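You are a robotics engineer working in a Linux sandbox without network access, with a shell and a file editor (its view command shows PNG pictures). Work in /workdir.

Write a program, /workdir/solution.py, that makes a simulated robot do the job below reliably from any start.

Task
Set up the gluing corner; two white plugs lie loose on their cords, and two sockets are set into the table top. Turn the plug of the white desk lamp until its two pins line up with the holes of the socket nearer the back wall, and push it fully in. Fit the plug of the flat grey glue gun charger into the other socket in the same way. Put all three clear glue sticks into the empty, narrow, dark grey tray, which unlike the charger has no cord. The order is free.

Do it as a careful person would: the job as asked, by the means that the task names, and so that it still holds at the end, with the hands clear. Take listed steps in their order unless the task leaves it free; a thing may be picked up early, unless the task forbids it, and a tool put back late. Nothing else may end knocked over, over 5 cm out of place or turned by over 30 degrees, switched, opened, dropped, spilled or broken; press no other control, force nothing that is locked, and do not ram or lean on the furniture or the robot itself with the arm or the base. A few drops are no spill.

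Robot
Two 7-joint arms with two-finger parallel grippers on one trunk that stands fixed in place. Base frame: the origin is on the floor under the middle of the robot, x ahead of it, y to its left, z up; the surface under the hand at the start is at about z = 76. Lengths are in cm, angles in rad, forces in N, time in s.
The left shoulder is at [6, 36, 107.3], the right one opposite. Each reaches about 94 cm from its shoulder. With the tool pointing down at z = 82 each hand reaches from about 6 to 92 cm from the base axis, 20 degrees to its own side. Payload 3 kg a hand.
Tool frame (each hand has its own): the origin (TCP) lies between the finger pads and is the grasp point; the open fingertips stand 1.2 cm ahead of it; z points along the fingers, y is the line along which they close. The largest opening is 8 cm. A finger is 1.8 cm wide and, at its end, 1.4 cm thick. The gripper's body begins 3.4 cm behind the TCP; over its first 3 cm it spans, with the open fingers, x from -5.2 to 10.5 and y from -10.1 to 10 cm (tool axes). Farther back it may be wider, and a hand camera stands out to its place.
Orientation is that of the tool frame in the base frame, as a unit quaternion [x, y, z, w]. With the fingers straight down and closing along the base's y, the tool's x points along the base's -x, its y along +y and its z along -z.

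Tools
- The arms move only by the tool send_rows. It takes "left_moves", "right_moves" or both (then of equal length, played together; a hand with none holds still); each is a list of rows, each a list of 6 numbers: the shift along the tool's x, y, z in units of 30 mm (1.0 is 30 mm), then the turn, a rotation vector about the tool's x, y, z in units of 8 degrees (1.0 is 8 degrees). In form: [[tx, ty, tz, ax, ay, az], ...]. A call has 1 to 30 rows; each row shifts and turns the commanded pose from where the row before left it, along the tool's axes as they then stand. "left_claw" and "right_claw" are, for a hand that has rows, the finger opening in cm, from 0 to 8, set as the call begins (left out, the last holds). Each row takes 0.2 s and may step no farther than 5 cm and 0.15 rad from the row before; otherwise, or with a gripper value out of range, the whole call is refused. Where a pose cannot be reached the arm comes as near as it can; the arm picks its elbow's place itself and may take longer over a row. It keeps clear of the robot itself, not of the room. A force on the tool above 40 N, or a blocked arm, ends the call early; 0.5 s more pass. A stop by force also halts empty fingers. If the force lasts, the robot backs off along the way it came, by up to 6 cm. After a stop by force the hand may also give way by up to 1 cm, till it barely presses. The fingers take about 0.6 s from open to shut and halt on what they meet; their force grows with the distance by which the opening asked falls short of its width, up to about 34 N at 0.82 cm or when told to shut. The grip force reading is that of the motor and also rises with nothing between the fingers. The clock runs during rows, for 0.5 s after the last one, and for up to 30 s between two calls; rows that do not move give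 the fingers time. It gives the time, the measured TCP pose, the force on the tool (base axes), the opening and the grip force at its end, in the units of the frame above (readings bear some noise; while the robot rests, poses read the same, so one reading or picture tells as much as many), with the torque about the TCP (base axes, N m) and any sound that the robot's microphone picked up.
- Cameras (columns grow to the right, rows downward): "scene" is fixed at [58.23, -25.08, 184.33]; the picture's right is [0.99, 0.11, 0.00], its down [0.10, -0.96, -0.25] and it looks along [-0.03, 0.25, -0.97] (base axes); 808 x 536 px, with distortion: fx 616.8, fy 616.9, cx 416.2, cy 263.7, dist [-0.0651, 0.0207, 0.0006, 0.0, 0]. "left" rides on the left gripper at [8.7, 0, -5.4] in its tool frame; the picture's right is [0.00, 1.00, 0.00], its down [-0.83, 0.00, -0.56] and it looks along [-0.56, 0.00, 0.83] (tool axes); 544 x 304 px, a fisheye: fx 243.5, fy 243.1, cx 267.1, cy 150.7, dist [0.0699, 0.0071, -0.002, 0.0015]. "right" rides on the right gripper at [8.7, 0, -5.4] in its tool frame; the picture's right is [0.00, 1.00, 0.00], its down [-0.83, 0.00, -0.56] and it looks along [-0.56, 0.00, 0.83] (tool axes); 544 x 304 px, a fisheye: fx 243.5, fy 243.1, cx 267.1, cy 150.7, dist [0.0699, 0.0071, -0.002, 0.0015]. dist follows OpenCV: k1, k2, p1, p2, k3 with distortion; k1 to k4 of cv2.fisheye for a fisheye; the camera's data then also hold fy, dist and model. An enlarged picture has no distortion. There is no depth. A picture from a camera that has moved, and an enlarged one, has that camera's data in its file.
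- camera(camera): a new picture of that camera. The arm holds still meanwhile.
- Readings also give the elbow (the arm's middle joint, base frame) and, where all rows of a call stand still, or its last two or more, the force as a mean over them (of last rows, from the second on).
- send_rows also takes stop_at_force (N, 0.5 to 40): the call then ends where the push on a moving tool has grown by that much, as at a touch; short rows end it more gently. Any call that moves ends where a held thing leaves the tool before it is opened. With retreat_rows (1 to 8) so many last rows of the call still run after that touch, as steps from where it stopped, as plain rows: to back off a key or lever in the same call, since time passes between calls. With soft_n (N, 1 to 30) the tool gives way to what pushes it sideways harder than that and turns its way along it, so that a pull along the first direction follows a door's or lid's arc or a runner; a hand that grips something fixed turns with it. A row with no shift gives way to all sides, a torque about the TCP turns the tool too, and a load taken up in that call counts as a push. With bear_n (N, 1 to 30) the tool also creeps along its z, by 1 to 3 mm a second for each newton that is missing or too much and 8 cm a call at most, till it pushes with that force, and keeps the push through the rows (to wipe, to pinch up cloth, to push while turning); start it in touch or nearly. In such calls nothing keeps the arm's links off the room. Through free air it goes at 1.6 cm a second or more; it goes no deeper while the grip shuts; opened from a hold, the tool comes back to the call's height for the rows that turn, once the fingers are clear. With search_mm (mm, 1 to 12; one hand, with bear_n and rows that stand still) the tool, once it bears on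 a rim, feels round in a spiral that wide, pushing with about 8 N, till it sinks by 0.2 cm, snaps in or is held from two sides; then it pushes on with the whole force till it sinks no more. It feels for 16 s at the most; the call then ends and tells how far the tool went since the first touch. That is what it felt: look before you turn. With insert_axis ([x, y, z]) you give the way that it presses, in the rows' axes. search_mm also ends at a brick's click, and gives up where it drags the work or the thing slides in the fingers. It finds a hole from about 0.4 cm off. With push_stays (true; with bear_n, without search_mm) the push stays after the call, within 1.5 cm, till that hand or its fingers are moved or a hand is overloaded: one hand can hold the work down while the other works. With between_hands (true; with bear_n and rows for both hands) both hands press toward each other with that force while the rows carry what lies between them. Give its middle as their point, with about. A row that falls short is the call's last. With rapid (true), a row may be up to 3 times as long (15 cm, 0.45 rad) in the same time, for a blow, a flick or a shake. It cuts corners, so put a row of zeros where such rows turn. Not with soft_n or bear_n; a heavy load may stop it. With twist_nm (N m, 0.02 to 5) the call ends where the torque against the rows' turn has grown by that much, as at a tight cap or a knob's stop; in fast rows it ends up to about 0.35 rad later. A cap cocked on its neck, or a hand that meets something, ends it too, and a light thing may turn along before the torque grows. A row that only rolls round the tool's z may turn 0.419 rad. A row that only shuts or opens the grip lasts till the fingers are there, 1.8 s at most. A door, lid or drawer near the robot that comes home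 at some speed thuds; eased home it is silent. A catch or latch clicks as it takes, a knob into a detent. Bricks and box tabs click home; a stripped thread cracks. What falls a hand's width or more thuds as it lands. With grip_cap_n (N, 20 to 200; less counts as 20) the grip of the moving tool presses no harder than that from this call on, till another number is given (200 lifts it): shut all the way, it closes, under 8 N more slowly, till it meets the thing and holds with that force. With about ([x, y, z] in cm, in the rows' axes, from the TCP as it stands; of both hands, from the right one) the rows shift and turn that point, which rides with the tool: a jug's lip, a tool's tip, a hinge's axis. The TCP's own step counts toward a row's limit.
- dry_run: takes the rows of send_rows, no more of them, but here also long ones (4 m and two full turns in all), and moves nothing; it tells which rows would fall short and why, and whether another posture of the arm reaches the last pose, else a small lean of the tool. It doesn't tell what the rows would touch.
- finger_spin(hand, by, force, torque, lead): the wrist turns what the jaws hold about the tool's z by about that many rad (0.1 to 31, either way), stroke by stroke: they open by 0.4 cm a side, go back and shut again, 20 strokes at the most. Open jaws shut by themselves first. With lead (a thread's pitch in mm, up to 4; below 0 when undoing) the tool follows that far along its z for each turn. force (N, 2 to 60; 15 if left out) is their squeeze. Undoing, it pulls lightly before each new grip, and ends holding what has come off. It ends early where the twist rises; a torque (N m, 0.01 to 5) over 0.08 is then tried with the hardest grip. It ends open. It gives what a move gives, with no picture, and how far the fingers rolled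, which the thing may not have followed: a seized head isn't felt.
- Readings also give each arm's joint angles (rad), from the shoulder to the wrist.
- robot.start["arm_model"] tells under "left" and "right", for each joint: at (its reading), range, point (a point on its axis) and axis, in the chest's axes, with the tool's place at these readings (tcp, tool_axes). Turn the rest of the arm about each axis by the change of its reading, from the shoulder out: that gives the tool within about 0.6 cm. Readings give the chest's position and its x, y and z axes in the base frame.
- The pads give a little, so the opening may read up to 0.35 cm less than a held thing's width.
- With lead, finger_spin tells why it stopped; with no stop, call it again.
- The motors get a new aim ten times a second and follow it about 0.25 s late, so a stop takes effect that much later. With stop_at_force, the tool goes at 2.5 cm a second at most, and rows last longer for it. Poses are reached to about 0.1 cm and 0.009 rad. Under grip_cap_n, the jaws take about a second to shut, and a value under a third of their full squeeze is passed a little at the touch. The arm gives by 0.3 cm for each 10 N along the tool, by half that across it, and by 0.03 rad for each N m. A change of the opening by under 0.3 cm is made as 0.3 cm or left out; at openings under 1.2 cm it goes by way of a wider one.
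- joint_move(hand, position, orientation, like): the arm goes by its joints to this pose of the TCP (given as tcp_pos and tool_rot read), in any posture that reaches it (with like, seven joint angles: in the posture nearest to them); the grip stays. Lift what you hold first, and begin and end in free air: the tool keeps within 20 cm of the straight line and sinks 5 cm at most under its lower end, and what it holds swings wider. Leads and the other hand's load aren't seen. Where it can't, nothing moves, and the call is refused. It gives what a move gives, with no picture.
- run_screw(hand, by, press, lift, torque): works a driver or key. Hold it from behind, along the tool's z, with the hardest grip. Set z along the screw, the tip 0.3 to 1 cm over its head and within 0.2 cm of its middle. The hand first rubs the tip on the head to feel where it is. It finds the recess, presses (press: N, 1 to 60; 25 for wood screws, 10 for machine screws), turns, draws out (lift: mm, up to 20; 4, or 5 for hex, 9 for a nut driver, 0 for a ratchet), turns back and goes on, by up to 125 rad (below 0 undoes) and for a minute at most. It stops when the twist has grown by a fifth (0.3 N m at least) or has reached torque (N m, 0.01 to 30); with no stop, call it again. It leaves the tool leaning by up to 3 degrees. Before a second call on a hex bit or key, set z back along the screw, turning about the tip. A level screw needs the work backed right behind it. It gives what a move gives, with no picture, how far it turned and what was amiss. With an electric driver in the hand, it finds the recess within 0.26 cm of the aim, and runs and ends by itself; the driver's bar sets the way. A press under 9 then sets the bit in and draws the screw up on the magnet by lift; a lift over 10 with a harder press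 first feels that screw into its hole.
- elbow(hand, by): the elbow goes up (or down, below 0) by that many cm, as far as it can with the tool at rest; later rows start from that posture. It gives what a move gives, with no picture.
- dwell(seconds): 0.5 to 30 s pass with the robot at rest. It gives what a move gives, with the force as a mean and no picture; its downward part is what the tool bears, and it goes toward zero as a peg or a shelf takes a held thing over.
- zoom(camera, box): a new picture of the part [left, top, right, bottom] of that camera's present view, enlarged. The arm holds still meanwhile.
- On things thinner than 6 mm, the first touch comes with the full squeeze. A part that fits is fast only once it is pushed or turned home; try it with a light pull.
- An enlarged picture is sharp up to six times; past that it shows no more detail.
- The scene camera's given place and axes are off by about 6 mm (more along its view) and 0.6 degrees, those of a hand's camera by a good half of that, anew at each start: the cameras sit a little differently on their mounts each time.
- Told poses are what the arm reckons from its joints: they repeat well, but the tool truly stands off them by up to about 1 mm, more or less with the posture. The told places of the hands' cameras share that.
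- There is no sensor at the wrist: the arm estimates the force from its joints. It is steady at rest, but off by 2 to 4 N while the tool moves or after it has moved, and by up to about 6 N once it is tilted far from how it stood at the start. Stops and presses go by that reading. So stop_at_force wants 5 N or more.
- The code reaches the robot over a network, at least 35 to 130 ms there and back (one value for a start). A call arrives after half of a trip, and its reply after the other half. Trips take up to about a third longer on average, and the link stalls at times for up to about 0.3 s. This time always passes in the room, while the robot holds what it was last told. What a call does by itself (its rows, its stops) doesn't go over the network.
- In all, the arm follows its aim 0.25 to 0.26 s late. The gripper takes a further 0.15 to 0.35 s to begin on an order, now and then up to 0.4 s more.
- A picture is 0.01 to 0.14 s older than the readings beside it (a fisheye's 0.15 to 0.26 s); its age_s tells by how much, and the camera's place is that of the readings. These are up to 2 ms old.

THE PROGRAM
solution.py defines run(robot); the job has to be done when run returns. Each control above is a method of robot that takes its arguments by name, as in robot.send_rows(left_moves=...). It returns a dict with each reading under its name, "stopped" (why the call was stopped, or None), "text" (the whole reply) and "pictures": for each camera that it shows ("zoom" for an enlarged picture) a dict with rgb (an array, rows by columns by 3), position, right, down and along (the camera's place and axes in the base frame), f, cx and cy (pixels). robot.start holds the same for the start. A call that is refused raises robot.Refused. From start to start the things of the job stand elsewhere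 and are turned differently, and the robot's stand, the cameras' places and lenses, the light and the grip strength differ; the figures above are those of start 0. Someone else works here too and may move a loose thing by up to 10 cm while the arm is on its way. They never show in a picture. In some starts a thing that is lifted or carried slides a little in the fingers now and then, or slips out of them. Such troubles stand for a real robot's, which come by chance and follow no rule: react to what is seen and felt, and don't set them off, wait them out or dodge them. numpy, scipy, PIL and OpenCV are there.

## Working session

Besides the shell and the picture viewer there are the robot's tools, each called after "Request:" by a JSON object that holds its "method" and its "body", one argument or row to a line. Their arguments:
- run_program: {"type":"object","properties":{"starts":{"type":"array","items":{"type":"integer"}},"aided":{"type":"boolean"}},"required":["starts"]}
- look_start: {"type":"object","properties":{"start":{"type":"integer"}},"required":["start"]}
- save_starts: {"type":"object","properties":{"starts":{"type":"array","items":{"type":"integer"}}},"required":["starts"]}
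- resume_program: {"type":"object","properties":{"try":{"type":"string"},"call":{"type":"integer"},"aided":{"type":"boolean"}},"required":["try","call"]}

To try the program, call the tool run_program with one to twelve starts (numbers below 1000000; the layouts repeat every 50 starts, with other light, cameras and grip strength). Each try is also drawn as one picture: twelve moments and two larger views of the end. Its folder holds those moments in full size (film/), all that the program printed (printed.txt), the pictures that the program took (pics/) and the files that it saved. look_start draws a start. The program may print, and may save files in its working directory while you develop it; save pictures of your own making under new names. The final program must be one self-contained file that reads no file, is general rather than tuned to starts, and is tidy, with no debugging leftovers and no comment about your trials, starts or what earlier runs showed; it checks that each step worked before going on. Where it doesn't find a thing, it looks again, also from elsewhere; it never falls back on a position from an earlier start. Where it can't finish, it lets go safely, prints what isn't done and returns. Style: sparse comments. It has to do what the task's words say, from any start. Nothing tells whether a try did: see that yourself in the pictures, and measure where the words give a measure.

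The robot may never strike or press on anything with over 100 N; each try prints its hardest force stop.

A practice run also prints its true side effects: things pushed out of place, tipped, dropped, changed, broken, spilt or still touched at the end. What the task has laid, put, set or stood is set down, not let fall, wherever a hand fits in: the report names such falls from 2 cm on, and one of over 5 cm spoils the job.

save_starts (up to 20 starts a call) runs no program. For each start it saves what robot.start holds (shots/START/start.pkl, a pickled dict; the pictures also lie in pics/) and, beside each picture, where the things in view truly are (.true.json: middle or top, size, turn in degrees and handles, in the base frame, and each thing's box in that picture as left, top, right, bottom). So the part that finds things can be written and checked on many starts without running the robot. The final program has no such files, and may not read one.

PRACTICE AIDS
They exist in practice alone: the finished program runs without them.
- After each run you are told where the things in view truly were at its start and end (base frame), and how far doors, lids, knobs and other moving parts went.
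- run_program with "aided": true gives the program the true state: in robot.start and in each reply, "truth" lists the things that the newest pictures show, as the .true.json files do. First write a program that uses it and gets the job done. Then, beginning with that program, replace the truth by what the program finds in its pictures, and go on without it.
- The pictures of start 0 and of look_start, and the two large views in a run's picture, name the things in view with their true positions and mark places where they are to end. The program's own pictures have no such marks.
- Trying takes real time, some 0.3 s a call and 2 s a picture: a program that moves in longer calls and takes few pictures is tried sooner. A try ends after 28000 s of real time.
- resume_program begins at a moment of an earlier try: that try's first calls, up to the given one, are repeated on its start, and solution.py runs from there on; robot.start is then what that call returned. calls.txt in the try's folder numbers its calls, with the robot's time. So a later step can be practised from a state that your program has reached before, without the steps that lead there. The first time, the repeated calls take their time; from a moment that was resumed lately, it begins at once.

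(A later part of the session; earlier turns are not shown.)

```bash
cd /workdir && ls && wc -l src/*.py && cat src/j_job.py
```

```text
dev
pics
runs
shots
solution.py
src
start0
    89 src/a_geom.py
    97 src/b_kin.py
   117 src/c_cam.py
   171 src/d_fit.py
   419 src/e_find.py
   144 src/f_cord.py
   214 src/g_robot.py
   317 src/h_plan.py
   385 src/i_scene.py
   759 src/j_job.py
  2712 total
# ---------------------------------------------------------------- the job

AT_EDGE = np.array([-5.0, 0, -0.55])
LOOKOUTS = [(-62, 8), (-62, 40), (-38, 40), (-38, 8), (-14, 10)]
STICK_COUNT = 3
EASY_REACH = 79.0
FALLEN = 0.45


def difference(a, b):
    return norm(a.centre - b.centre), norm(rotvec(a.frame.T @ b.frame))


def roll_of(plug):
    """How far a plug is rolled about its cord."""
    return np.arctan2(-plug.frame[2, 0], plug.frame[2, 2])


def righted(plug, most=None):
    """The plug rolled back toward upright, by default only if its roll is too small to be measured."""
    roll = roll_of(plug)
    most = max(0.3 - abs(roll), 0) if most is None else most
    return Pose(plug.centre, plug.frame @ rot([0, -np.clip(roll, -most, most), 0]), plug.score)


class Load:
    """A thing in a hand: its pose in the tool frame, and where it was picked up."""

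    def __init__(self, plan, held, blocks):
        self.arm, self.handling, self.held, self.blocks = plan.arm, plan.handling, held, blocks
        self.origin = Pose(self.pose.centre, yawed(-plan.skew) @ self.pose.frame)
        self.left_at, self.wrist = None, self.arm.joints[6]

    @property
    def pose(self):
        return self.arm.pose.carrying(self.held)

    def tool_at(self, pose):
        return pose.carrying(self.held.inverse())

    def mishap(self):
        slipped = "left the tool" in str(self.arm.rig.state["stopped"])
        return Slip("the thing slipped out") if slipped else Setback("the thing was held back")

    def lift(self):
        if not self.arm.go(self.arm.pose.centre + 2.5 * UP, pace=0.3, stop_at_force=30):
            raise self.mishap()

    def route(self, goals):
        goal, path = plan_carry(self.arm, self.blocks, self.handling, self.held.inverse(), goals)
        if not goal:
            raise_elbow(self.arm, self.blocks, self.arm.pose.raised(1))
            goal, path = plan_carry(self.arm, self.blocks, self.handling, self.held.inverse(), goals)
        if not goal:
            raise Setback("the thing cannot be carried there in this grasp")
        return goal, path

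    def carry(self, path, height, shift=(0, 0, 0)):
        """Follows a planned path, but ends above its goal, and shifted if there is room for that."""
        arm, paths = self.arm, np.array([path, path])
        paths[:, -1, :3] += height * UP + np.outer([1, 0], shift)
        paths[:, -2, :2], paths[:, -2, 2] = paths[:, -1, :2], paths[:, -2:, 2].max(1)
        (cost,), _ = play(arm.chain, arm.joints[None], paths[:1], self.blocks, arm.gap)
        if not arm.follow(paths[int(cost >= BLOCKED)], pace=0.6):
            raise self.mishap()


class Job:
    def __init__(self, robot):
        self.rig = Rig(robot)
        self.scene = self.load = None
        self.stowed = 0
        self.failures, self.fetches, self.rightings = (collections.Counter() for _ in range(3))
        self.handlings = {name: copy.deepcopy(PLUG) for name in PLUGS}

    # -- getting about

    def travel(self, arm, target, claw=None, without=()):
        point, gap = waypoint(target.centre, target.frame), arm.gap if claw is None else claw
        costs, _, paths = plan_travel(arm, self.scene.blocks(*without), point[None], gap)
        note("travel", arm.name, target.centre, costs[0])  # dbg
        if costs[0] >= BLOCKED:
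            raise Setback("there is no clear way for the arm")
        if not arm.follow(paths[0], claw):
            raise Setback("the arm met something on its way")

    def park(self, arm, again=True):
        """Takes an arm to a place where it hides little from the overhead camera."""
        spots = [(40, 48, 106), (30, 56, 106), (42, 34, 108), (24, 62, 104), (48, 58, 108), (32, 40, 108)]
        targets = np.array([(x, arm.side * y, z, 0, 0, np.pi + arm.side * 0.26) for x, y, z in spots])
        costs, joints, paths = plan_travel(arm, self.scene.blocks(), targets, arm.gap)
        centres, radii = arm.chain.links(joints)
        centres = np.concatenate([centres, targets[:, None, :3] + 6 * UP], 1)
        eye = self.rig.overhead.wide.position
        rays = unit(self.scene.area() - eye)
        offside = norm(np.cross((centres - eye)[:, :, None], rays))
        hidden = (offside < np.r_[radii + 1, 11][:, None]).any(1).mean(1)
        best = (costs + 60 * hidden + 0.1 * np.arange(len(spots))).argmin()
        if costs[best] > 5 or hidden[best] > 0.02: note("park", arm.name, best, costs, hidden)  # dbg
        if norm(targets[best, :3] - arm.pose.centre) > 1.5 and (costs[best] >= BLOCKED or not arm.follow(paths[best])):
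            if again:
                self.unwind(arm)
                self.park(arm, False)

    def unwind(self, arm):
        """Takes an arm back to its first posture: the hand by the freest way, and then the joints."""
        targets = np.array([[*arm.first["position"][:2], 104, *share * arm.point[3:5], arm.point[5] + turn]
                            for share in (0, 0.5, 1) for turn in (0, -1, 1, -2, 2)])
        costs, _, paths = plan_travel(arm, self.scene.blocks(), targets, 8.0)
        note("unwind", costs)  # dbg
        if not arm.follow(paths[costs.argmin()], 8.0, 0.5) and self.rig.state["stopped"]:
            raise Setback("the arm is caught on something")
        self.rig.call("joint_move", hand=arm.name, **arm.first)

    def settle(self, arm, target):
        for _ in range(2):
            if norm(arm.pose.centre - target.centre) > 0.08 or difference(arm.pose, target)[1] > 0.015:
                arm.go(target.centre, target.frame, pace=0.5)

    # -- looking

    def find_table(self):
        camera = self.rig.overhead
        for attempt in range(3):
            for guess in table_candidates([camera.picture()])[:1 + attempt]:
                view = camera.zoom(guess.world([-SOCKET_SPACING / 2, 0, 0]), 17)
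                far, near = (fit_socket(view, socket, 1.2) for socket in Scene(guess).sockets.values())
                note("table", guess.score, far.score, near.score)  # dbg
                if min(far.score, near.score) > 0.25 and far.score + near.score > 0.85:
                    self.scene = Scene(Pose(far.centre, yawed(bearing(far.centre - near.centre))))
                    return
            for arm in self.rig.arms:
                arm.go([38 - 4 * attempt, arm.side * (46 + 8 * attempt), 108])
        raise Setback("the sockets cannot be seen")

    def measure_sockets(self):
        """Places the sockets by the hand camera, and corrects the overhead camera by them."""
        arm, scene = self.rig.arms[0], self.scene
        middle = scene.table.world([-SOCKET_SPACING / 2, 0, 0])
        out = bearing(middle - arm.chain.shoulder)
        self.travel(arm, Pose(middle - 9 * heading(out) + 18 * UP, tool_frame(out + np.pi, -0.35)), 6.0)
        arm.camera.calibrate()
        found = [fit_socket(arm.camera.zoom(socket.centre, 8), socket, 3.0) for socket in scene.sockets.values()]
        note("sockets", [s.score for s in found])  # dbg
        check("socket", found[0].centre), check("socket", found[1].centre)  # dbg
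        if min(socket.score for socket in found) < 0.3:
            return
        camera = self.rig.overhead
        seen = camera.present().project([socket.centre for socket in scene.sockets.values()])
        foot = np.r_[arm.camera.present().position[:2], PLATE_Z]
        real = np.array([socket.centre - foot for socket in found])
        real = foot + real * SOCKET_SPACING / norm(real[0] - real[1])
        check("socket", real[0]), check("socket", real[1])  # dbg
        scale = np.array([0.6, 0.6, 1.0, 0.01, 0.01, 0.01])

        def misfit(x):
            view = camera.wide.corrected(*np.split(x * scale, 2))
            return np.r_[(view.project(real) - seen).ravel() * view.pixel(middle) / 0.1, x]

        camera.shift, camera.turn = np.split(optimize.least_squares(misfit, np.zeros(6)).x * scale, 2)
        frame = yawed(bearing(real[0] - real[1]))
        scene.place(Pose(real.mean(0) + frame[:, 0] * SOCKET_SPACING / 2, frame))
        scene.read_lamp([arm.camera.picture()])

    def survey(self):
        for arm in self.rig.arms:
            self.park(arm)
        camera = self.rig.overhead
        views = Survey(camera, camera.tiles(self.scene.area(), 0.08))
        self.scene.read_lamp(views)
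        self.scene.read_light(views[0])
        self.scene.read_boxes(views)
        self.scene.read_plugs(views)
        for name, plug in self.scene.plugs.items(): check(name + " plug", plug.world([0, 0, -0.95]), plug.frame)  # dbg
        self.scene.read_sticks(views, 0.8 * (self.stowed >= STICK_COUNT))
        dump("survey", views=list(views), scene=self.scene)  # dbg
        return views

    def missing(self):
        """The readers for what is still needed but has not been seen."""
        scene = self.scene
        if len(scene.plugs) < len(PLUGS):
            yield scene.read_plugs
        if self.stowed < STICK_COUNT and not scene.tray:
            yield scene.read_boxes
        if self.stowed < STICK_COUNT and not scene.sticks:
            yield functools.partial(scene.read_sticks, least=0)

    def search(self, lookout):
        """Looks for what is missing with the nearer hand's camera, above the fingers in its picture."""
        spot, area = self.scene.table.world([*lookout, 0]), self.scene.area()
        arm, other = sorted(self.rig.arms, key=lambda arm: norm(spot - arm.chain.shoulder))
        out = bearing(spot - arm.chain.shoulder)
        self.park(other)
        self.travel(arm, Pose(spot - 6 * heading(out) + 26 * UP, tool_frame(out + np.pi)), 6.0)
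        arm.camera.calibrate()
        views = Survey(arm.camera, arm.camera.tiles(area[norm(area - spot) < 18], 0.08))
        views[0].size = views[0].size * [1, 0.7]
        for read in self.missing():
            read(views)
        note("searched", lookout, list(self.missing()) == [])  # dbg
        dump("search", views=list(views), scene=self.scene)  # dbg

    def look_at_plug(self, arm, plug):
        arm.camera.calibrate()
        view = arm.camera.zoom(plug.centre, 6)
        dump("plug", view=view, plug=plug, scene=self.scene)  # dbg
        found = fit_plug(view, plug.centre, 1.6, self.scene, plug.yaw)
        note("plug seen", found.centre - plug.centre, found.score, np.degrees(found.tilt))  # dbg
        check("plug", found.world([0, 0, -0.95]), found.frame)  # dbg
        if found.score < 0.28:
            self.scene.mirages.append(plug.centre)
            raise Setback("the plug is not where it was")
        return righted(found)

    def inspect(self, plug):
        """Looks at a plug from the side."""
        arm = self.rig.arms[0]
        out = (plug.centre - arm.chain.shoulder) * [1, 1, 0]
        back = unit(out) * max(norm(out) - EASY_REACH + 6, 6)
        self.travel(arm, Pose(plug.centre - back + 12 * UP, tool_frame(bearing(-out), -0.2)), 6.0)
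        return self.look_at_plug(arm, plug)

    def look_at_held_plug(self, felt=None):
        arm, held = self.load.arm, self.load.held
        note("gap", arm.gap)  # dbg
        if not -0.5 < arm.gap - 2 * PLUG_HALF[np.abs(held.frame[1]).argmax()] < 0.3:
            raise Setback("the plug is not squarely in the fingers")
        view = arm.camera.zoom(self.load.pose.centre, 3.8)
        floor = float(self.scene.floor(self.load.pose.centre)) + 0.1
        dump("held", view=view, tool=arm.pose, held=held, floor=floor, gap=arm.gap, felt=felt)  # dbg
        self.load.held = fit_held_plug(view, arm.pose, held, floor, felt)
        note("held", self.load.held.centre, "was", held.centre, np.degrees(rotvec(self.load.held.frame @ held.frame.T)), self.load.held.score)  # dbg
        check("plug", self.load.pose.world([0, 0, -0.95]), self.load.pose.frame)  # dbg

    def look_at_stick(self, arm, stick):
        arm.camera.calibrate()
        views = Survey(None, [arm.camera.zoom(stick.centre, 10)])
        dump("stick", view=views[0], stick=stick, scene=self.scene)  # dbg
        top = TopView(views, stick.centre, 0.0, (-11, 11), (-11, 11), 0.1)
        found = [other for other in self.scene.sticks_in(top, views, 3, [stick]) if segment_gap(other, stick) < 2]
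        if not found:
            self.scene.mirages.append(stick.centre)
            raise Setback("the glue stick is not where it was")
        along = found[0].local(stick.centre)[0]
        if 0.7 < abs(along) < 2:
            found[0].centre = found[0].world([along / 2, 0, 0])
        check("stick", found[0].centre, found[0].frame)  # dbg
        return found[0]

    # -- handling

    def take(self, thing, choose, look, without=()):
        """Goes over a thing, looks at it again and grasps it; returns the plan, if there is one."""
        for looks in range(3):
            plan = choose(thing)
            if plan is None:
                self.scene.bumps.clear()
                return None
            arm, tool = plan.arm, thing.carrying(plan.grasp)
            tool.frame = yawed(plan.skew) @ tool.frame
            note("plan", arm.name, plan.cost, "grasp", plan.grasp.centre, np.degrees(np.arcsin(plan.grasp.frame[2, 0])), "skew", np.degrees(plan.skew), "goal", self.scene.table.local(plan.goal.centre), "turn", np.degrees(plan.goal.turn))  # dbg
            shift, turn = difference(arm.pose, tool.raised(HOVER))
            if looks and shift < 3 and turn < 0.5:
                break
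            for other in self.rig.arms:
                if other is not arm and other.pose.centre[2] < TABLE_Z + 27:
                    self.park(other)
            self.travel(arm, tool.raised(HOVER), max(plan.handling.opening, 5.8), without)
            if looks < 2:
                thing = look(arm, thing)
        arm.go(tool.centre + 3 * UP, tool.frame, plan.handling.opening, pace=0.5)
        reached = arm.go(tool.centre, tool.frame, pace=0.4, stop_at_force=12)
        if not reached and arm.pose.centre[2] > tool.centre[2] + 0.5:
            self.scene.bumps += [arm.pose.world([0, side * (arm.gap / 2 + 0.7), 1.2]) for side in (-1, 1)]
            raise Setback("the fingers came down on something")
        self.scene.bumps.clear()
        arm.grip(0)
        self.load = Load(plan, arm.pose.inverse().carrying(tool.carrying(plan.grasp.inverse())),
                         self.scene.blocks(*without))
        return plan

    def let_go(self):
        load, self.load = self.load, None
        load.left_at = load.pose
        note("let go", load.arm.gap)  # dbg
        load.arm.grip(np.clip(load.arm.gap * 1.25, load.handling.release, 8.0))
        load.arm.withdraw()

    def set_down(self, goals):
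        """Leaves the thing in hand on the table, at the best of some places."""
        _, path = self.load.route(goals)
        self.load.carry(path, 2.5)
< truncated lines 314-490 >
...EN
        try:
            if plan.goal.ending:
                plan.grasp.score += 2
                self.plug_in(name, endings)
            else:
                load.lift()
                self.set_down([plan.goal])
        except Setback:
            if self.load and norm((load.origin.centre - load.arm.chain.shoulder)[:2]) > EASY_REACH + 5:
                self.put_back(self.handier_goals(load.arm, blocks, name, endings, load.origin))
            raise
        finally:
            scene.moved(name, load.pose if self.load else load.left_at)

    def plug_in(self, name, endings):
        arm, load, socket = self.load.arm, self.load, self.scene.sockets[name]
        self.look_at_held_plug()
        if norm(load.held.centre) > 2.2:
            raise Setback("the fingers hold the plug too near its edge")
        load.lift()
        self.look_at_held_plug()
        pivots = 0
        for _ in range(6):
            goal, path = load.route(self.plug_goals(endings, load.pose, pivots))
            seat = goal.ending.seat
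            endings = [Ending(seat, 0.0, seat, 0.0, DIRECT)]
            note("pivot" if goal.facing.any() else "seat", "tilt", np.degrees(goal.tilt), "via", self.scene.table.local(goal.via[:3])[:2], goal.via[2:])  # dbg
            if goal.facing.any():
                self.pivot(socket, goal, path)
                pivots += 1
            elif self.align(socket, goal, path) and self.insert(name, seat):
                return
            else:
                arm.go(arm.pose.centre + 3 * UP, pace=0.3)
                self.look_at_held_plug()
        raise Setback("the pins do not find the holes")

    def pivot(self, socket, goal, path):
        """Turns the plug in the fingers: the plate's edge holds its pins back while the hand moves over them."""
        load, arm = self.load, self.load.arm
        load.carry(path, 2)
        self.look_at_held_plug()
        grasp, seat = load.held.inverse(), goal.ending.seat
        frames, costs = lean_costs(arm, load.blocks, seat.world([grasp.centre]), goal.facing)
        beyond = rot(0.25 * socket.frame[:, 1])
        shares = np.r_[0, np.linspace(0, 1, 7)][:, None]
        tools, plugs = (rot(shares * rotvec(beyond @ end @ start.T)) @ start
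                        for start, end in ((arm.pose.frame, frames[costs.argmin()]), (load.pose.frame, seat.frame)))
        pins = socket.world(AT_EDGE + np.outer([0, 0.7, 0.85, 0.95, 0.95, 0.95, 0.95, 0.95], [1, 0, 0]))
        path = np.concatenate([[arm.point], waypoint(pins + plugs @ (grasp.centre - PIN_ENDS), tools)])
        path[:, 5] = np.unwrap(path[:, 5])
        arm.follow(path, pace=0.3)
        arm.nudge(np.zeros(3)); note("pivoted", arm.force, arm.pose.centre - path[-1, :3], "lean", np.degrees(np.arcsin(tools[[0, -1], 2, 0])), "rel", np.degrees(rotvec(tools[-1].T @ plugs[-1] @ load.held.frame.T)))  # dbg
        likely = tools[-1].T @ plugs[-1]
        load.held = Pose(-likely @ grasp.centre, likely)
        arm.go(arm.pose.centre - 1.0 * socket.frame[:, 0], pace=0.3)
        arm.go(arm.pose.centre + 3 * UP, pace=0.3)
        self.look_at_held_plug(Pose(socket.world(AT_EDGE - [0.1, 0, 0]), socket.frame))

    def align(self, socket, goal, path):
        """Brings the pins just over the holes, as the hand camera sees both; False if the plug slipped too far."""
        load, arm = self.load, self.load.arm
        planned = load.tool_at(goal)
        lens = planned.world(arm.camera.place) - goal.centre
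        ahead, lift = unit(planned.frame[:, 0] * [1, 1, 0]), 5.0
        out = dot(lens, ahead)
        shadow = max(out + (2 - out) * (lens[2] + lift + 1.2) / (lens[2] + z) for z in (-1.2, 1.2))
        load.carry(path, lift, -ahead * np.clip(shadow + 2.7, 0, 5))
        if planned.frame[2, 2] > -0.85:
            raise_elbow(arm, load.blocks, planned)
        view = arm.camera.zoom(socket.centre, 5.5)
        dump("socket", view=view, socket=socket)  # dbg
        found = fit_socket(view, socket, 0.8)
        note("socket seen", found.centre - socket.centre, np.degrees(rotvec(found.frame @ socket.frame.T))[2], found.score)  # dbg
        check("socket", found.centre)  # dbg
        goal.ending.seat.centre = (found if found.score > 0.3 else socket).world(SEATED)
        for height in (1.5, 0.5):
            self.look_at_held_plug()
            target = load.tool_at(goal)
            if norm(rotvec(target.frame.T @ planned.frame)) > 0.14:
                return False
            target.frame = rot(rotvec(target.frame @ planned.frame.T) * [0.5, 0.5, 1]) @ planned.frame
            pins = goal.ending.seat.world(PIN_ENDS) + (PIN_LENGTH + height) * UP
            target.centre = pins - target.frame @ load.held.world(PIN_ENDS)
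            arm.go(target.centre, target.frame, pace=0.4)
        self.settle(arm, target)
        return True

    def push(self, arm, rest, limit, line=UP):
        """Pushes down a line up to a force, giving way across it, and eases off again; True if something snapped in."""
        aim, give, side, snapped = arm.pose.centre[2], 1 / 60, np.zeros(3), False
        for _ in range(14):
            push = arm.force - rest
            if push[2] > (22 if snapped else limit):
                break
            before, side = side, push - line * push[2] / line[2]
            give *= 0.4 if dot(side, before) < -16 else 1
            step = np.clip((36 - push[2]) / 30, 0.1, 0.4)
            reply = arm.nudge(np.clip(give * side, -0.2, 0.2) - step * UP)
            aim, snapped = aim - step, snapped or "snap" in reply["text"]
            note("push", arm.pose.centre[2], arm.force - rest, snapped)  # dbg
            if reply["stopped"]:
                return snapped
        arm.nudge((arm.pose.centre[2] - aim) * UP)
        note("eased", arm.pose.centre[2], arm.force - rest)  # dbg
        return snapped

    def insert(self, name, seat):
        """Feels the pins into the holes and pushes the plug home; False if the holes were missed."""
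        scene, load, arm = self.scene, self.load, self.load.arm
        depth = lambda: seat.centre[2] + PIN_LENGTH - load.pose.centre[2]
        arm.nudge(np.zeros(3))
        rest = arm.force
        heard = arm.nudge(-1.6 * UP, stop_at_force=10)["text"]
        note("touch", depth(), arm.force - rest)  # dbg
        if depth() < -0.6:
            raise Setback("something lies on the socket")
        if depth() < 0.45:
            down = -UP @ arm.pose.frame
            heard += arm.send(np.zeros((2, 6)), bear_n=12, search_mm=5, insert_axis=down.tolist())["text"]
            note("search", depth(), arm.force - rest)  # dbg
        straight = abs(load.held.inverse().centre[1]) < 0.9
        snapped = self.push(arm, rest, 0 if depth() < 0.35 else 33 if straight else 14) or "snap" in heard
        self.look_at_held_plug()
        reached = depth()
        note("end", reached, arm.force - rest, snapped)  # dbg
        if not snapped and reached < 0.5:
            return False
        self.let_go()
        if (not snapped or reached < PIN_LENGTH - 0.22) and not self.press(arm, name, seat, snapped):
            scene.moved(name, seat)
            self.free_cord(name, seat)
            if not self.press(arm, name, seat, snapped):
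                raise Setback("the plug does not go fully in")
        scene.homes[name] = seat
        return True

    def press(self, arm, name, seat, snapped):
        """Pushes a plug that stands in its holes home with the shut fingertips; True if it got there."""
        top = seat.world(SEATED)
        tool, tip = plan_press(arm, self.scene.blocks(name + " plug"), top)
        if not tool:
            raise Setback("the top of the plug is out of reach")
        note("press lean", np.degrees(tool.tilt) - 180)  # dbg
        self.travel(arm, tool.raised(4), 0.0)
        self.settle(arm, tool.raised(PIN_LENGTH + 0.3))
        arm.nudge(np.zeros(3))
        rest = arm.force
        heard = arm.nudge(-(PIN_LENGTH + 0.3) * UP, stop_at_force=10)["text"]
        note("press touch", arm.pose.world(tip) - top, arm.force - rest)  # dbg
        line = arm.pose.world(tip) - self.scene.sockets[name].centre + 0.5 * UP
        snapped = self.push(arm, rest, 33, line) or snapped or "snap" in heard
        felt = arm.pose.world(tip)[2] - top[2]
        note("pressed", arm.pose.world(tip) - top, snapped)  # dbg
        arm.go(arm.pose.centre + 2 * UP, pace=0.5)
        arm.go(arm.pose.centre + 5 * UP, claw=PLUG.opening, pace=0.5)
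        seen = fit_plugged(arm.camera.zoom(top, 5), self.scene.sockets[name])
        note("press seen", seen.centre - seat.centre, seen.score); check("plug", seen.world([0, 0, -0.95]), seen.frame)  # dbg
        low, high = sorted([felt, seen.centre[2] - seat.centre[2]])
        return seen.score > 0.25 and (low < 0.25 if snapped else low < 0.12 and high < 0.4)

    # -- glue sticks

    def tray_goals(self, stick):
        tray = self.scene.tray
        place = tray.world([0, (-0.7, 0.7, 0)[self.stowed % 3], -0.3 + 0.75 * (self.stowed > 0)])
        return [goal for turn in (0, np.pi) for goal in goals_at(stick, Pose(place, tray.frame @ yawed(turn)))]

    def staging_goals(self, blocks, stick):
        """Bare places toward the tray, for a stick that cannot be brought into it in one grasp."""
        scene, goals = self.scene, []
        for far, way, turn in itertools.product((7, 13, 22), np.arange(8) * np.pi / 4, (-0.6, 0, 0.6)):
            pose = Pose(stick.centre + far * heading(way), yawed(turn) @ stick.frame)
            line = pose.world(np.outer([-5, 0, 5], [1, 0, 0]))
            if scene.bare(line).all() and all(scene.vacant(blocks, point, 5.0) for point in line):
                goals.append(Goal(pose, 0.3 * norm(pose.centre - scene.tray.centre), turn))
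        return goals

    def plan_stick(self, stick):
        scene, arms, goals = self.scene, self.rig.arms, self.tray_goals(stick)
        blocks, tray = scene.blocks("tray"), [Block(scene.tray, -TRAY_HALF, TRAY_HALF)]
        for staging in (False, True):
            goals = self.staging_goals(blocks + tray, stick) if staging else goals
            for handling, skews in ((STICK, [0]), (STICK_NARROW, [0]), (STICK_ASKEW, [-20, 20, -40, 40])):
                plan = goals and plan_move(arms, blocks, handling, stick, goals, np.radians(skews), container=tray)
                if plan:
                    return plan
        plan = plan_move(arms, blocks, STICK_NARROW, stick, self.tray_goals(stick))
        scene.mirages += [stick.centre] * (plan is None)
        return plan

    def stow(self, stick):
        scene = self.scene
        plan = self.take(stick, self.plan_stick, self.look_at_stick, ("tray",))
        if not plan:
            raise Setback("no grasp was found")
        arm, load = plan.arm, self.load
        if not 0.25 < arm.gap < 1.0:
            raise Setback("the glue stick is not in the fingers")
        if flat_gap(scene.tray, TRAY_HALF, plan.goal.centre) > 0:
            return self.set_down([plan.goal])
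        load.held.centre[1] = 0
        goal, path = load.route(self.tray_goals(load.pose))
        load.carry(path, 3.5)
        view = arm.camera.zoom(scene.tray.centre, 11)
        dump("tray", view=view, tray=scene.tray, tool=arm.pose, held=load.held, scene=scene)  # dbg
        view.size[1] = min(view.size[1], view.project(arm.pose.world(PALM_EDGE))[1])
        tray = fit_tray(view, scene.tray, (4, 2))
        note("tray", tray.centre - scene.tray.centre, tray.score, arm.gap)  # dbg
        check("tray", tray.centre, tray.frame)  # dbg
        check("stick", load.pose.centre, load.pose.frame)  # dbg
        if tray.score < 0.5 or norm(tray.centre - scene.tray.centre) > 1.5:
            scene.tray = None
            raise Setback("the tray is not where it was")
        target = load.tool_at(tray.carrying(scene.tray.inverse().carrying(goal)))
        scene.tray = tray
        self.settle(arm, target.raised(2.5))
        arm.go(target.centre, target.frame, pace=0.3, stop_at_force=10)
        self.let_go()
        dump("stowed", view=arm.camera.zoom(scene.tray.centre, 9), tray=tray, tool=arm.pose)  # dbg
        self.stowed += 1

    def stow_sticks(self):
        for stick in self.scene.sticks[:max(STICK_COUNT - self.stowed, 1)]:
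            self.stow(stick)
            self.failures["sticks"] = 0

    # -- the whole job

    def hindrance(self, name):
        """How much the other plug, its cord and the charger are in this one's way."""
        scene, plug, socket = self.scene, self.scene.plugs[name], self.scene.sockets[name]
        if scene.seated(OTHER[name]):
            return 0.0
        crowded = scene.cord_gap(OTHER[name], np.array([socket.centre, plug.centre])) < 3.5
        covered = name == "lamp" and scene.charger_gap(np.array([socket.centre, *scene.cords[name]])) < 1
        return crowded @ [0.8, 0.3] + covered + 0.04 * scene.tangled(name) * norm(plug.centre - socket.centre)

    def steps(self):
        """What can be done next, each with its rank and name."""
        scene, steps = self.scene, []
        if scene.sticks and scene.tray and self.stowed < STICK_COUNT + 2:
            steps.append((0.0, "sticks", self.stow_sticks))
        for k, name in enumerate(PLUGS):
            if name in scene.plugs and not scene.seated(name):
                steps.append((0.1 + 0.1 * k + self.hindrance(name), name, functools.partial(self.connect, name)))
        return [(rank + 0.6 * self.failures[name], name, act) for rank, name, act in steps if self.failures[name] < 6]

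    def next_step(self):
        self.survey()
        for lookout in LOOKOUTS:
            if not self.steps() and any(self.missing()):
                with contextlib.suppress(Setback):
                    self.search(lookout)
        return min(self.steps(), default=None)

    def undone(self):
        left = [f"the {name}'s plug is not in its socket" for name in PLUGS
                if not (self.scene and self.scene.seated(name))]
        return left + ["not all glue sticks are in the tray"] * (self.stowed < STICK_COUNT)

    def work(self):
        self.find_table()
        self.measure_sockets()
        for _, name, act in itertools.islice(iter(self.next_step, None), 24):
            note("STEP", name)  # dbg
            try:
                act()
            except Setback as setback:
                print(f"Setback ({name}): {setback}")
                note("SETBACK", setback)  # dbg
                self.failures[name] += setback.weight
                self.recover()
                if 3 <= self.failures[name] < 4:
                    for arm in self.rig.arms:
                        self.unwind(arm)
        dump("final", view=self.rig.overhead.zoom(self.scene.table.world([-20, 10, 0]), 26))  # dbg


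def run(robot):
    job = Job(robot)
    try:
        job.work()
    except Setback as setback:
        print("Giving up:", setback)
        with contextlib.suppress(Setback):
            job.recover()
    for line in job.undone():
        print("Not done:", line)
```

```bash
cd /workdir && sed -n 310,495p src/j_job.py
```

```text
                arm.go(arm.pose.centre + (home.centre - load.pose.centre)[2] * UP, pace=0.3, stop_at_force=10)
        self.let_go()

    def recover(self):
        """Puts back what a hand still holds, and lifts the hands off the table."""
        if self.load:
            self.put_back()
        self.load = None
        for arm in self.rig.arms:
            if arm.pose.centre[2] < TABLE_Z + 8:
                arm.withdraw()

    # -- plugs

    def plug_goals(self, endings, plug, pivots=0):
        """The ways for a plug into its socket: upright, a little aslant, or pivoted at the plate's edge first."""
        outward, across, _ = self.scene.table.frame.T
        goals = []
        for ending in endings:
            seat, cost, turn = ending.seat, ending.cost, ending.turn - wrap(plug.yaw - ending.start.yaw)

            def pitched(pitch, pins):
                frame = rot(-across * pitch) @ seat.frame
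                return Pose(pins - frame @ PIN_ENDS, frame)

            edge = seat.centre - SEATED + self.scene.table.frame @ AT_EDGE
            for pitch, short in itertools.product((0, -0.09, 0.09), (0, 0.6)):
                pins = seat.world(PIN_ENDS + short * UP)
                goals.append(Goal(pitched(pitch, pins), cost + 20 * (abs(pitch) + short), turn, ending))
            goals += [Goal(pitched(pitch, edge), cost + 5 + 6 * pivots, turn, ending, facing)
                      for facing in (outward, -outward) for pitch in (0, 0.25, 0.5)]
        return goals

    def handier_goals(self, arm, blocks, name, endings, plug):
        """Places near a plug from where it is easier to go on after its cord has sprung back, or else nearer ones."""
        scene, cord, roll = self.scene, self.scene.cord(name), abs(roll_of(plug))
        shifts = [np.zeros(3)] + [far * heading(way) for far in (3, 6, 9, 12) for way in np.arange(8) * np.pi / 4]
        moves = np.array([shift + turn * UP for shift in shifts for turn in np.radians(np.arange(-90, 91, 30))
                          if scene.vacant(blocks, plug.centre + shift, 3.0)])
        if not len(moves):
            return []

        def resting(move, rolled):
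            frame = righted(plug, roll - rolled).frame
            return Pose(np.r_[plug.centre[:2] + move[:2], TABLE_Z + rest_height(frame)], yawed(move[2]) @ frame)

        def cost_from(move, rolled):
            pose = resting(move, rolled)
            ways = [(PLUG, self.plug_goals(endings, pose))]
            ways += [(PLUG_FALLEN, [Goal(resting(move, 0.2), 14 + relapse, 0.0)])] * bool(rolled)
            return min(pairings(arm, blocks, handling, pose, goals)[2].min(initial=np.inf) for handling, goals in ways)

        trail, relapse, goals = cord.carry(moves), 6 * self.rightings[name] * (roll > FALLEN), []
        sprung = cord.ends(cord.relax(trail[-1], FRICTION["plug"], cord.friction)) - cord.ends(cord.rest)
        lasting = 0.45 * moves + 0.35 * sprung[:, 0]
        efforts = norm(moves * [0.3, 0.3, 1]) + scene.upset(name, cord, trail) + 8
        efforts += 0.1 * (norm(plug.centre + moves - scene.sockets[name].centre) - 12)
        efforts += [4 * (name == "lamp") * scene.drag(name, resting(move, 0)) for move in moves]
        out = (plug.centre - arm.chain.shoulder)[:2]
        gains = norm(out) - np.maximum(norm(out + lasting[:, :2]), EASY_REACH - 6 * (roll > FALLEN))
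        rolls = [(0, (0, 0.2, 0.38)), (roll, [roll])] if roll > FALLEN else [(0, {0, roll * (roll > 0.15)})]
        for rolled, left in rolls:
            costs = {k: efforts[k] + 24 - 1.5 * gains[k] + 8 * (rolled > 0)
                     for k in np.argsort(efforts - 1.5 * gains)[:8] if gains[k] > 1.5}
            handy = ((k, cost_from(lasting[k], rolled)) for k in np.argsort(efforts) if moves[k].any() or not rolled)
            for k, cost in itertools.islice(((k, cost) for k, cost in handy if cost < BLOCKED), 24):
                costs[k] = efforts[k] + (cost + min(cost_from(moves[k], rolled), cost + 16)) / 2
            goals += [Goal(resting(moves[k], angle), cost + (0 if rolled else 12 * angle + relapse), moves[k, 2])
                      for k, cost in costs.items() for angle in left]
        extra = 3 * self.fetches[name] - max(min((goal.cost for goal in goals), default=0) - 24, 0)
        return [Goal(goal, goal.cost + extra, goal.turn) for goal in goals]

    def plan_plug(self, blocks, name, endings, plug):
        arms = self.rig.arms[:1]
        skews = np.radians([0, -11, 11, -22, 22])
        plan = plan_move(arms, blocks, self.handlings[name], plug, self.plug_goals(endings, plug), skews)
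        if plan and plan.cost < 22:
            return plan
        goals = self.handier_goals(arms[0], blocks, name, endings, plug)
        handling = PLUG_FALLEN if abs(roll_of(plug)) > FALLEN else PLUG_CORNERS
        return goals and plan_move(arms, blocks, handling, plug, goals, limit=plan.cost if plan else BLOCKED) or plan

    def pull_cord(self, path, blocks, goals_for, heights):
        """Pinches a cord along a path, at the first of these heights where it runs, and pulls it to a goal."""
        arm, best = self.rig.arms[0], None
        for k in range(1, len(path) - 1):
            bit = Pose(path[k] + 1.5 * UP, yawed(bearing(path[k + 1] - path[k - 1])))
            goals = goals_for(k * CORD_STEP, bit)
            plan = goals and plan_move([arm], blocks, CORD, bit, goals, limit=best.cost if best else BLOCKED)
            if plan:
                best, tool = plan, bit.carrying(plan.grasp)
        if not best:
            raise Setback("the cord cannot be reached")
        note("tug", self.scene.table.local(tool.centre), self.scene.table.local(best.goal.centre), best.cost, np.degrees(tool.tilt), np.degrees(best.goal.turn))  # dbg
        self.travel(arm, tool.raised(HOVER), CORD.opening)
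        for height in heights:
            arm.grip(CORD.opening)
            arm.go(tool.centre + height * UP, pace=0.4, stop_at_force=10)
            arm.grip(0)
            arm.camera.picture(); note("pinch", height, arm.gap)  # dbg
            if arm.gap > 0.2:
                goal, way = plan_carry(arm, blocks, CORD, best.grasp, [best.goal])
                if goal:
                    arm.follow(way, pace=0.4, stop_at_force=12)
                arm.go(np.r_[arm.pose.centre[:2], CORD_Z + 0.5], pace=0.4, stop_at_force=10)
                arm.camera.picture(); note("tugged", arm.gap)  # dbg
                break
        arm.grip(CORD.release)
        arm.withdraw()
        arm.camera.picture()  # dbg

    def draw_nearer(self, name, blocks):
        """Draws a plug that the fingers cannot take nearer by its cord."""
        scene = self.scene
        path, outlet = scene.cords[name], scene.outlet(name)
        out = (scene.plugs[name].centre - self.rig.arms[0].chain.shoulder) * [1, 1, 0]
        shifts = [far * heading(way) for far in (4, 7, 10) for way in np.arange(16) * np.pi / 8]

        def goals_for(along, bit):
            slack = len(path) * CORD_STEP - along - 1.5
            return [Goal(Pose(bit.centre + shift, bit.frame), 12 + 0.4 * along + norm(out + shift) - norm(out), 0.0)
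                    for shift in shifts if norm(out + shift) < norm(out) - 2
                    and scene.vacant(blocks, bit.centre + shift, 1.5)
                    and (outlet is None or norm(bit.centre + shift - outlet) < slack)]

        self.pull_cord(path[:-11], blocks, goals_for, (2.5, 0.8, -0.8))

    def free_cord(self, name, seat):
        """Draws a cord out from under its plug and lays it behind the plate, whose edge then holds it back."""
        path = self.scene.caught_strand(name, seat, self.survey())[:12]
        self.scene.plugs[name] = seat.raised(0.6)
        self.scene.jams.append((seat, self.scene.devices.get(name, seat).centre))
        bend, way = seat.world([0, -5, 0]), seat.frame @ unit([np.sign(seat.local(path[0])[0]), -0.35, 0])
        note("strand", seat.local(path[::3])[:, :2])  # dbg
        if not self.scene.on_table(bend + CORD_LENGTH[name] * way, 0):
            raise Setback("the plug stands on its cord")

        def goals_for(along, bit):
            pivot = np.r_[bend[:2], bit.centre[2]]
            length, turn = norm(bit.centre - pivot), wrap(bearing(way) - bit.yaw)
            via = np.r_[(pivot + length * unit(way + unit(bit.centre - pivot)))[:2], 0, 0, 0]
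            return [Goal(Pose(pivot + length * way, yawed(share * turn) @ bit.frame), along + 2 - 2 * share,
                         share * turn, via=via) for share in (0, 0.5, 1)]

        self.pull_cord(path, self.scene.blocks("charger"), goals_for, (-0.2, -1.0))

    def connect(self, name):
        """Takes a plug to its socket and pushes it home, or else to a place from where that can be done."""
        scene, socket, own = self.scene, self.scene.sockets[name], [name + " plug"]
        if name == "charger" and scene.charger_gap(socket.centre) < 5:
            own.append("charger")
        blocks, endings = scene.blocks(*own), scene.endings(name, self.rig.arms[0].chain.shoulder)
        take = functools.partial(self.take, choose=functools.partial(self.plan_plug, blocks, name, endings),
                                 look=self.look_at_plug, without=own)
        plan = take(righted(scene.plugs[name])) or take(self.inspect(scene.plugs[name]))
        load = self.load
        if not plan:
            self.fetches[name] = 1
            return self.draw_nearer(name, blocks)
        self.fetches[name] += not plan.goal.ending
        self.rightings[name] += plan.handling is PLUG_FALLEN and abs(roll_of(plan.goal)) < FALLEN
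        try:
            if plan.goal.ending:
                plan.grasp.score += 2
                self.plug_in(name, endings)
            else:
                load.lift()
                self.set_down([plan.goal])
        except Setback:
            if self.load and norm((load.origin.centre - load.arm.chain.shoulder)[:2]) > EASY_REACH + 5:
                self.put_back(self.handier_goals(load.arm, blocks, name, endings, load.origin))
            raise
        finally:
            scene.moved(name, load.pose if self.load else load.left_at)

    def plug_in(self, name, endings):
        arm, load, socket = self.load.arm, self.load, self.scene.sockets[name]
        self.look_at_held_plug()
        if norm(load.held.centre) > 2.2:
            raise Setback("the fingers hold the plug too near its edge")
        load.lift()
        self.look_at_held_plug()
        pivots = 0
        for _ in range(6):
            goal, path = load.route(self.plug_goals(endings, load.pose, pivots))
            seat = goal.ending.seat
```

```bash
cd /workdir && grep -n "^def \|^class \|^[A-Z_]* =" src/a_geom.py src/c_cam.py src/d_fit.py src/e_find.py | cut -c1-150; sed -n '/^def fit_stick/,$p' src/e_find.py | head -130; cat dev/rp.py; cat dev/t19.py
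```

```text
src/a_geom.py:16:UP = np.array([0.0, 0.0, 1.0])
src/a_geom.py:17:DOWN_TOOL = np.diag([1.0, -1.0, -1.0])
src/a_geom.py:18:TABLE_Z = 76.0
src/a_geom.py:23:def unit(a):
src/a_geom.py:28:def norm(a):
src/a_geom.py:32:def dot(a, b):
src/a_geom.py:36:def wrap(angle, period=2 * np.pi):
src/a_geom.py:40:def heading(angle):
src/a_geom.py:44:def bearing(v):
src/a_geom.py:48:def rot(v):
src/a_geom.py:53:def rotvec(R):
src/a_geom.py:57:def turned(R, v):
src/a_geom.py:61:def inv(R):
src/a_geom.py:65:def yawed(angle):
src/a_geom.py:69:def tool_frame(azimuth, pitch=0.0):
src/a_geom.py:74:def swing_twist(R):
src/a_geom.py:81:def from_swing_twist(swing, azimuth):
src/a_geom.py:85:def box_distance(points, half):
src/c_cam.py:3:class View:
src/c_cam.py:62:def sample(image, px):
src/c_cam.py:70:class TopView:
src/d_fit.py:3:class EdgeMap:
src/d_fit.py:71:def climb(score, starts, spread, rounds=6, tries=40, shrink=0.7):
src/d_fit.py:91:PLUG_HALF = np.array([1.8, 2.0, 1.2])
src/d_fit.py:94:PIN_ENDS = np.array([0, 0, -2.9])
src/d_fit.py:95:SEATED = np.array([0, 0, PLUG_HALF[2]])
src/d_fit.py:99:def box_edges(half, counts):
src/d_fit.py:112:class PlugShape:
src/d_fit.py:165:def rest_height(frames):
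src/e_find.py:3:SOCKET_SPACING = 19.5
src/e_find.py:4:PLATE_HALF = np.array([4.2, 4.2])
src/e_find.py:5:PLATE_Z = TABLE_Z + 0.9
src/e_find.py:6:HOLES = np.array([[0, -0.95, 0], [0, 0.95, 0]])
src/e_find.py:7:TRAY_HALF = np.array([6.5, 3.0, 0.9])
src/e_find.py:8:CHARGER_HALF = np.array([5.9, 3.3, 1.05])
src/e_find.py:9:CHARGER_RIMS = [((5.9, 3.3), -1.0), ((5.9, 3.3), 0.1), ((4.9, 2.85), 1.05), ((4.55, 2.5), 1.05)]
src/e_find.py:12:PAD_EDGES = np.array([[[0.88, 0.1, 0.93], [0.88, 0.93, 0.93]], [[0.88, 0.93, 0.73], [0.88, 0.93, -0.58]],
src/e_find.py:15:PALM_EDGE = np.array([1.6, 0, -3.4])
src/e_find.py:18:class Pose:
src/e_find.py:43:def rectangle(half, spacing, trim=0.0):
src/e_find.py:54:def outline_maps(top, outline, angles, blur, floor, image=None):
src/e_find.py:73:def filled_maps(top, half, angles, image):
src/e_find.py:81:def peaks(top, maps, angles, apart, count):
src/e_find.py:94:def table_candidates(views):
src/e_find.py:107:def fit_socket(view, guess, reach):
src/e_find.py:132:def table_view(views, table, z, step, along=(-74, 9), across=(-14, 64)):
src/e_find.py:136:def box_candidates(top, free):
src/e_find.py:154:def spot(view, points, size):
src/e_find.py:161:def lamp_candidates(top):
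src/e_find.py:173:def fit_level(score, guess, reach):
src/e_find.py:186:def fit_tray(view, guess, reach):
src/e_find.py:201:def fit_charger(view, guess):
src/e_find.py:219:PLUG_LIES = ([(pitch, 0) for pitch in (-1.15, -0.75, -0.4, 0, 0.45, 0.85)]
src/e_find.py:223:def plug_candidates(top, free):
src/e_find.py:239:def fit_plug(view, guess, reach, scene, known=None):
src/e_find.py:276:def fit_plugged(view, socket):
src/e_find.py:294:def fit_held_plug(view, tool, guess, floor=-np.inf, felt=None):
src/e_find.py:326:def faint_marks(top, free):
src/e_find.py:342:def stick_candidates(top, free, angles, count):
src/e_find.py:374:def segment_gap(a, b):
src/e_find.py:380:def fit_stick(view, guess):
def fit_stick(view, guess):
    """Refines a stick's place; the score tells how crisp and how well bounded its mark is."""
    step = 0.05
    top = TopView([view], guess.centre, guess.yaw, (-9, 9.01), (-3, 3.01), step)
    fine, weight = faint_marks(top, top.seen)
    along, across = np.arange(-180, 181) * step, np.arange(-40, 41) * step

    def strip(image, slope):
        px = np.stack(np.broadcast_arrays(along + 9, across[:, None] + 3 + slope * along), -1)
        return sample(image, px / step)

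    def profile(patch, valid, span):
        return (patch * valid)[:, span].sum(1) / (valid[:, span].sum(1) + 10)

    middle, core = np.abs(along) < 4, np.abs(across) < 1.0
    slope = max(np.linspace(-0.08, 0.08, 33),
                key=lambda s: norm(np.diff(profile(strip(fine, s), strip(weight, s), middle))[core[1:]]))
    patch, valid = strip(fine, slope), strip(weight, slope)
    shape = profile(patch, valid, middle)
    crisp = shape - ndimage.gaussian_filter1d(shape, 0.1 / step)
    energy = ndimage.uniform_filter1d(crisp ** 2, int(0.9 / step))
    offset = across[(ndimage.gaussian_filter1d(energy, 4) * core).argmax()]
    near = np.abs(across - offset) < 0.6
    presence = crisp[near] @ patch[near] / (crisp[near] @ shape[near] + 1e-12)
    evidence = np.clip(presence - 0.5, -0.6, 0.6) * valid[near].mean(0) ** 2
    fit = ndimage.uniform_filter1d(evidence, int(2 * STICK_HALF / step) + 1, mode="constant")
    shift = along[(fit - 0.001 * along ** 2 - (np.abs(along) > 2)).argmax()]
    inside = np.abs(along - shift) < STICK_HALF
    ends = np.abs(np.abs(along - shift) - STICK_HALF - 1.5) < 1.2
    known = valid[near].mean(0) ** 2
    bounded = (evidence[inside].sum() / (known[inside].sum() + 1)
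               - (evidence + 0.5 * known)[ends].sum() / (known[ends].sum() + 1))
    floor = np.median(np.abs(crisp[np.abs(across - offset) > 0.9])) + 1e-4
    yellow = strip(np.log((top.rgb[..., 1] + 6) / (top.rgb[..., 2] + 6)), slope)
    sides = [(np.abs(across - offset - s) < 0.3)[:, None] & inside & (valid > 0.9) for s in (-1, 1)]
    border = abs(np.median(yellow[sides[0]]) - np.median(yellow[sides[1]])) if min(map(np.sum, sides)) > 500 else 0
    score = min(crisp[near].std() / floor / 7, shape[near].std() / 0.01, bounded / 0.35, 0.02 / (border + 1e-6), 1)
    return Pose(guess.world([shift, offset + slope * shift, 0]), guess.frame @ yawed(slope), score)


# helpers to re-plan from a recorded survey
from t_end import *
def job(run,k):
    r=list(records('*'+run,['survey']))[k]; J=Job(FR(truth(r.start)['start'])); J.scene=r.scene
    return J,r.scene,r
def say(pl,S):
    return 'NONE' if not pl else '%.1f p%d o%.1f t%d e%.0f%s'%(pl.cost,np.degrees(np.arcsin(pl.grasp.frame[2,0])),norm(pl.grasp.centre[:2]),np.degrees(pl.goal.turn),pl.goal.ending.cost if pl.goal.ending else -1,(' PIVOT' if pl.goal.facing.any() else '')+(' VIA' if not np.isnan(pl.goal.via[0]) else '')+(' FETCH %s'%S.table.local(pl.goal.centre)[:2].round() if not pl.goal.ending else '')+(' skew %d'%np.degrees(pl.skew) if pl.skew else ''))
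from rp import *
for run,ref,n in (('076_start703','077_start703',55),('076_start710','077_start710',59)):
    d=json.load(open(f'/workdir/runs/{run}/pics/{n:03d}_zoom.json')); d['rgb']=cv2.imread(f'/workdir/runs/{run}/pics/{n:03d}_zoom.png')[...,::-1].copy()
    print({k:v for k,v in d.items() if k!='rgb'})
    v=View(d)
    for r in records('*'+ref,['stick']):
        if v.shows(r.stick.centre,100):
            t=nearest(r,'stick',r.stick.centre); T=Pose(t['centre'],yawed(np.radians(t['yaw'])))
            print('overhead',T.local(r.stick.centre),r.stick.score)
            for vv in (v,r.view):
                views=Survey(None,[vv]); top=TopView(views,r.stick.centre,0.0,(-11,11),(-11,11),0.1)
                print([(T.local(s.centre)[:2],round(s.score,2)) for s in r.scene.sticks_in(top,views,3,[r.stick])])
```

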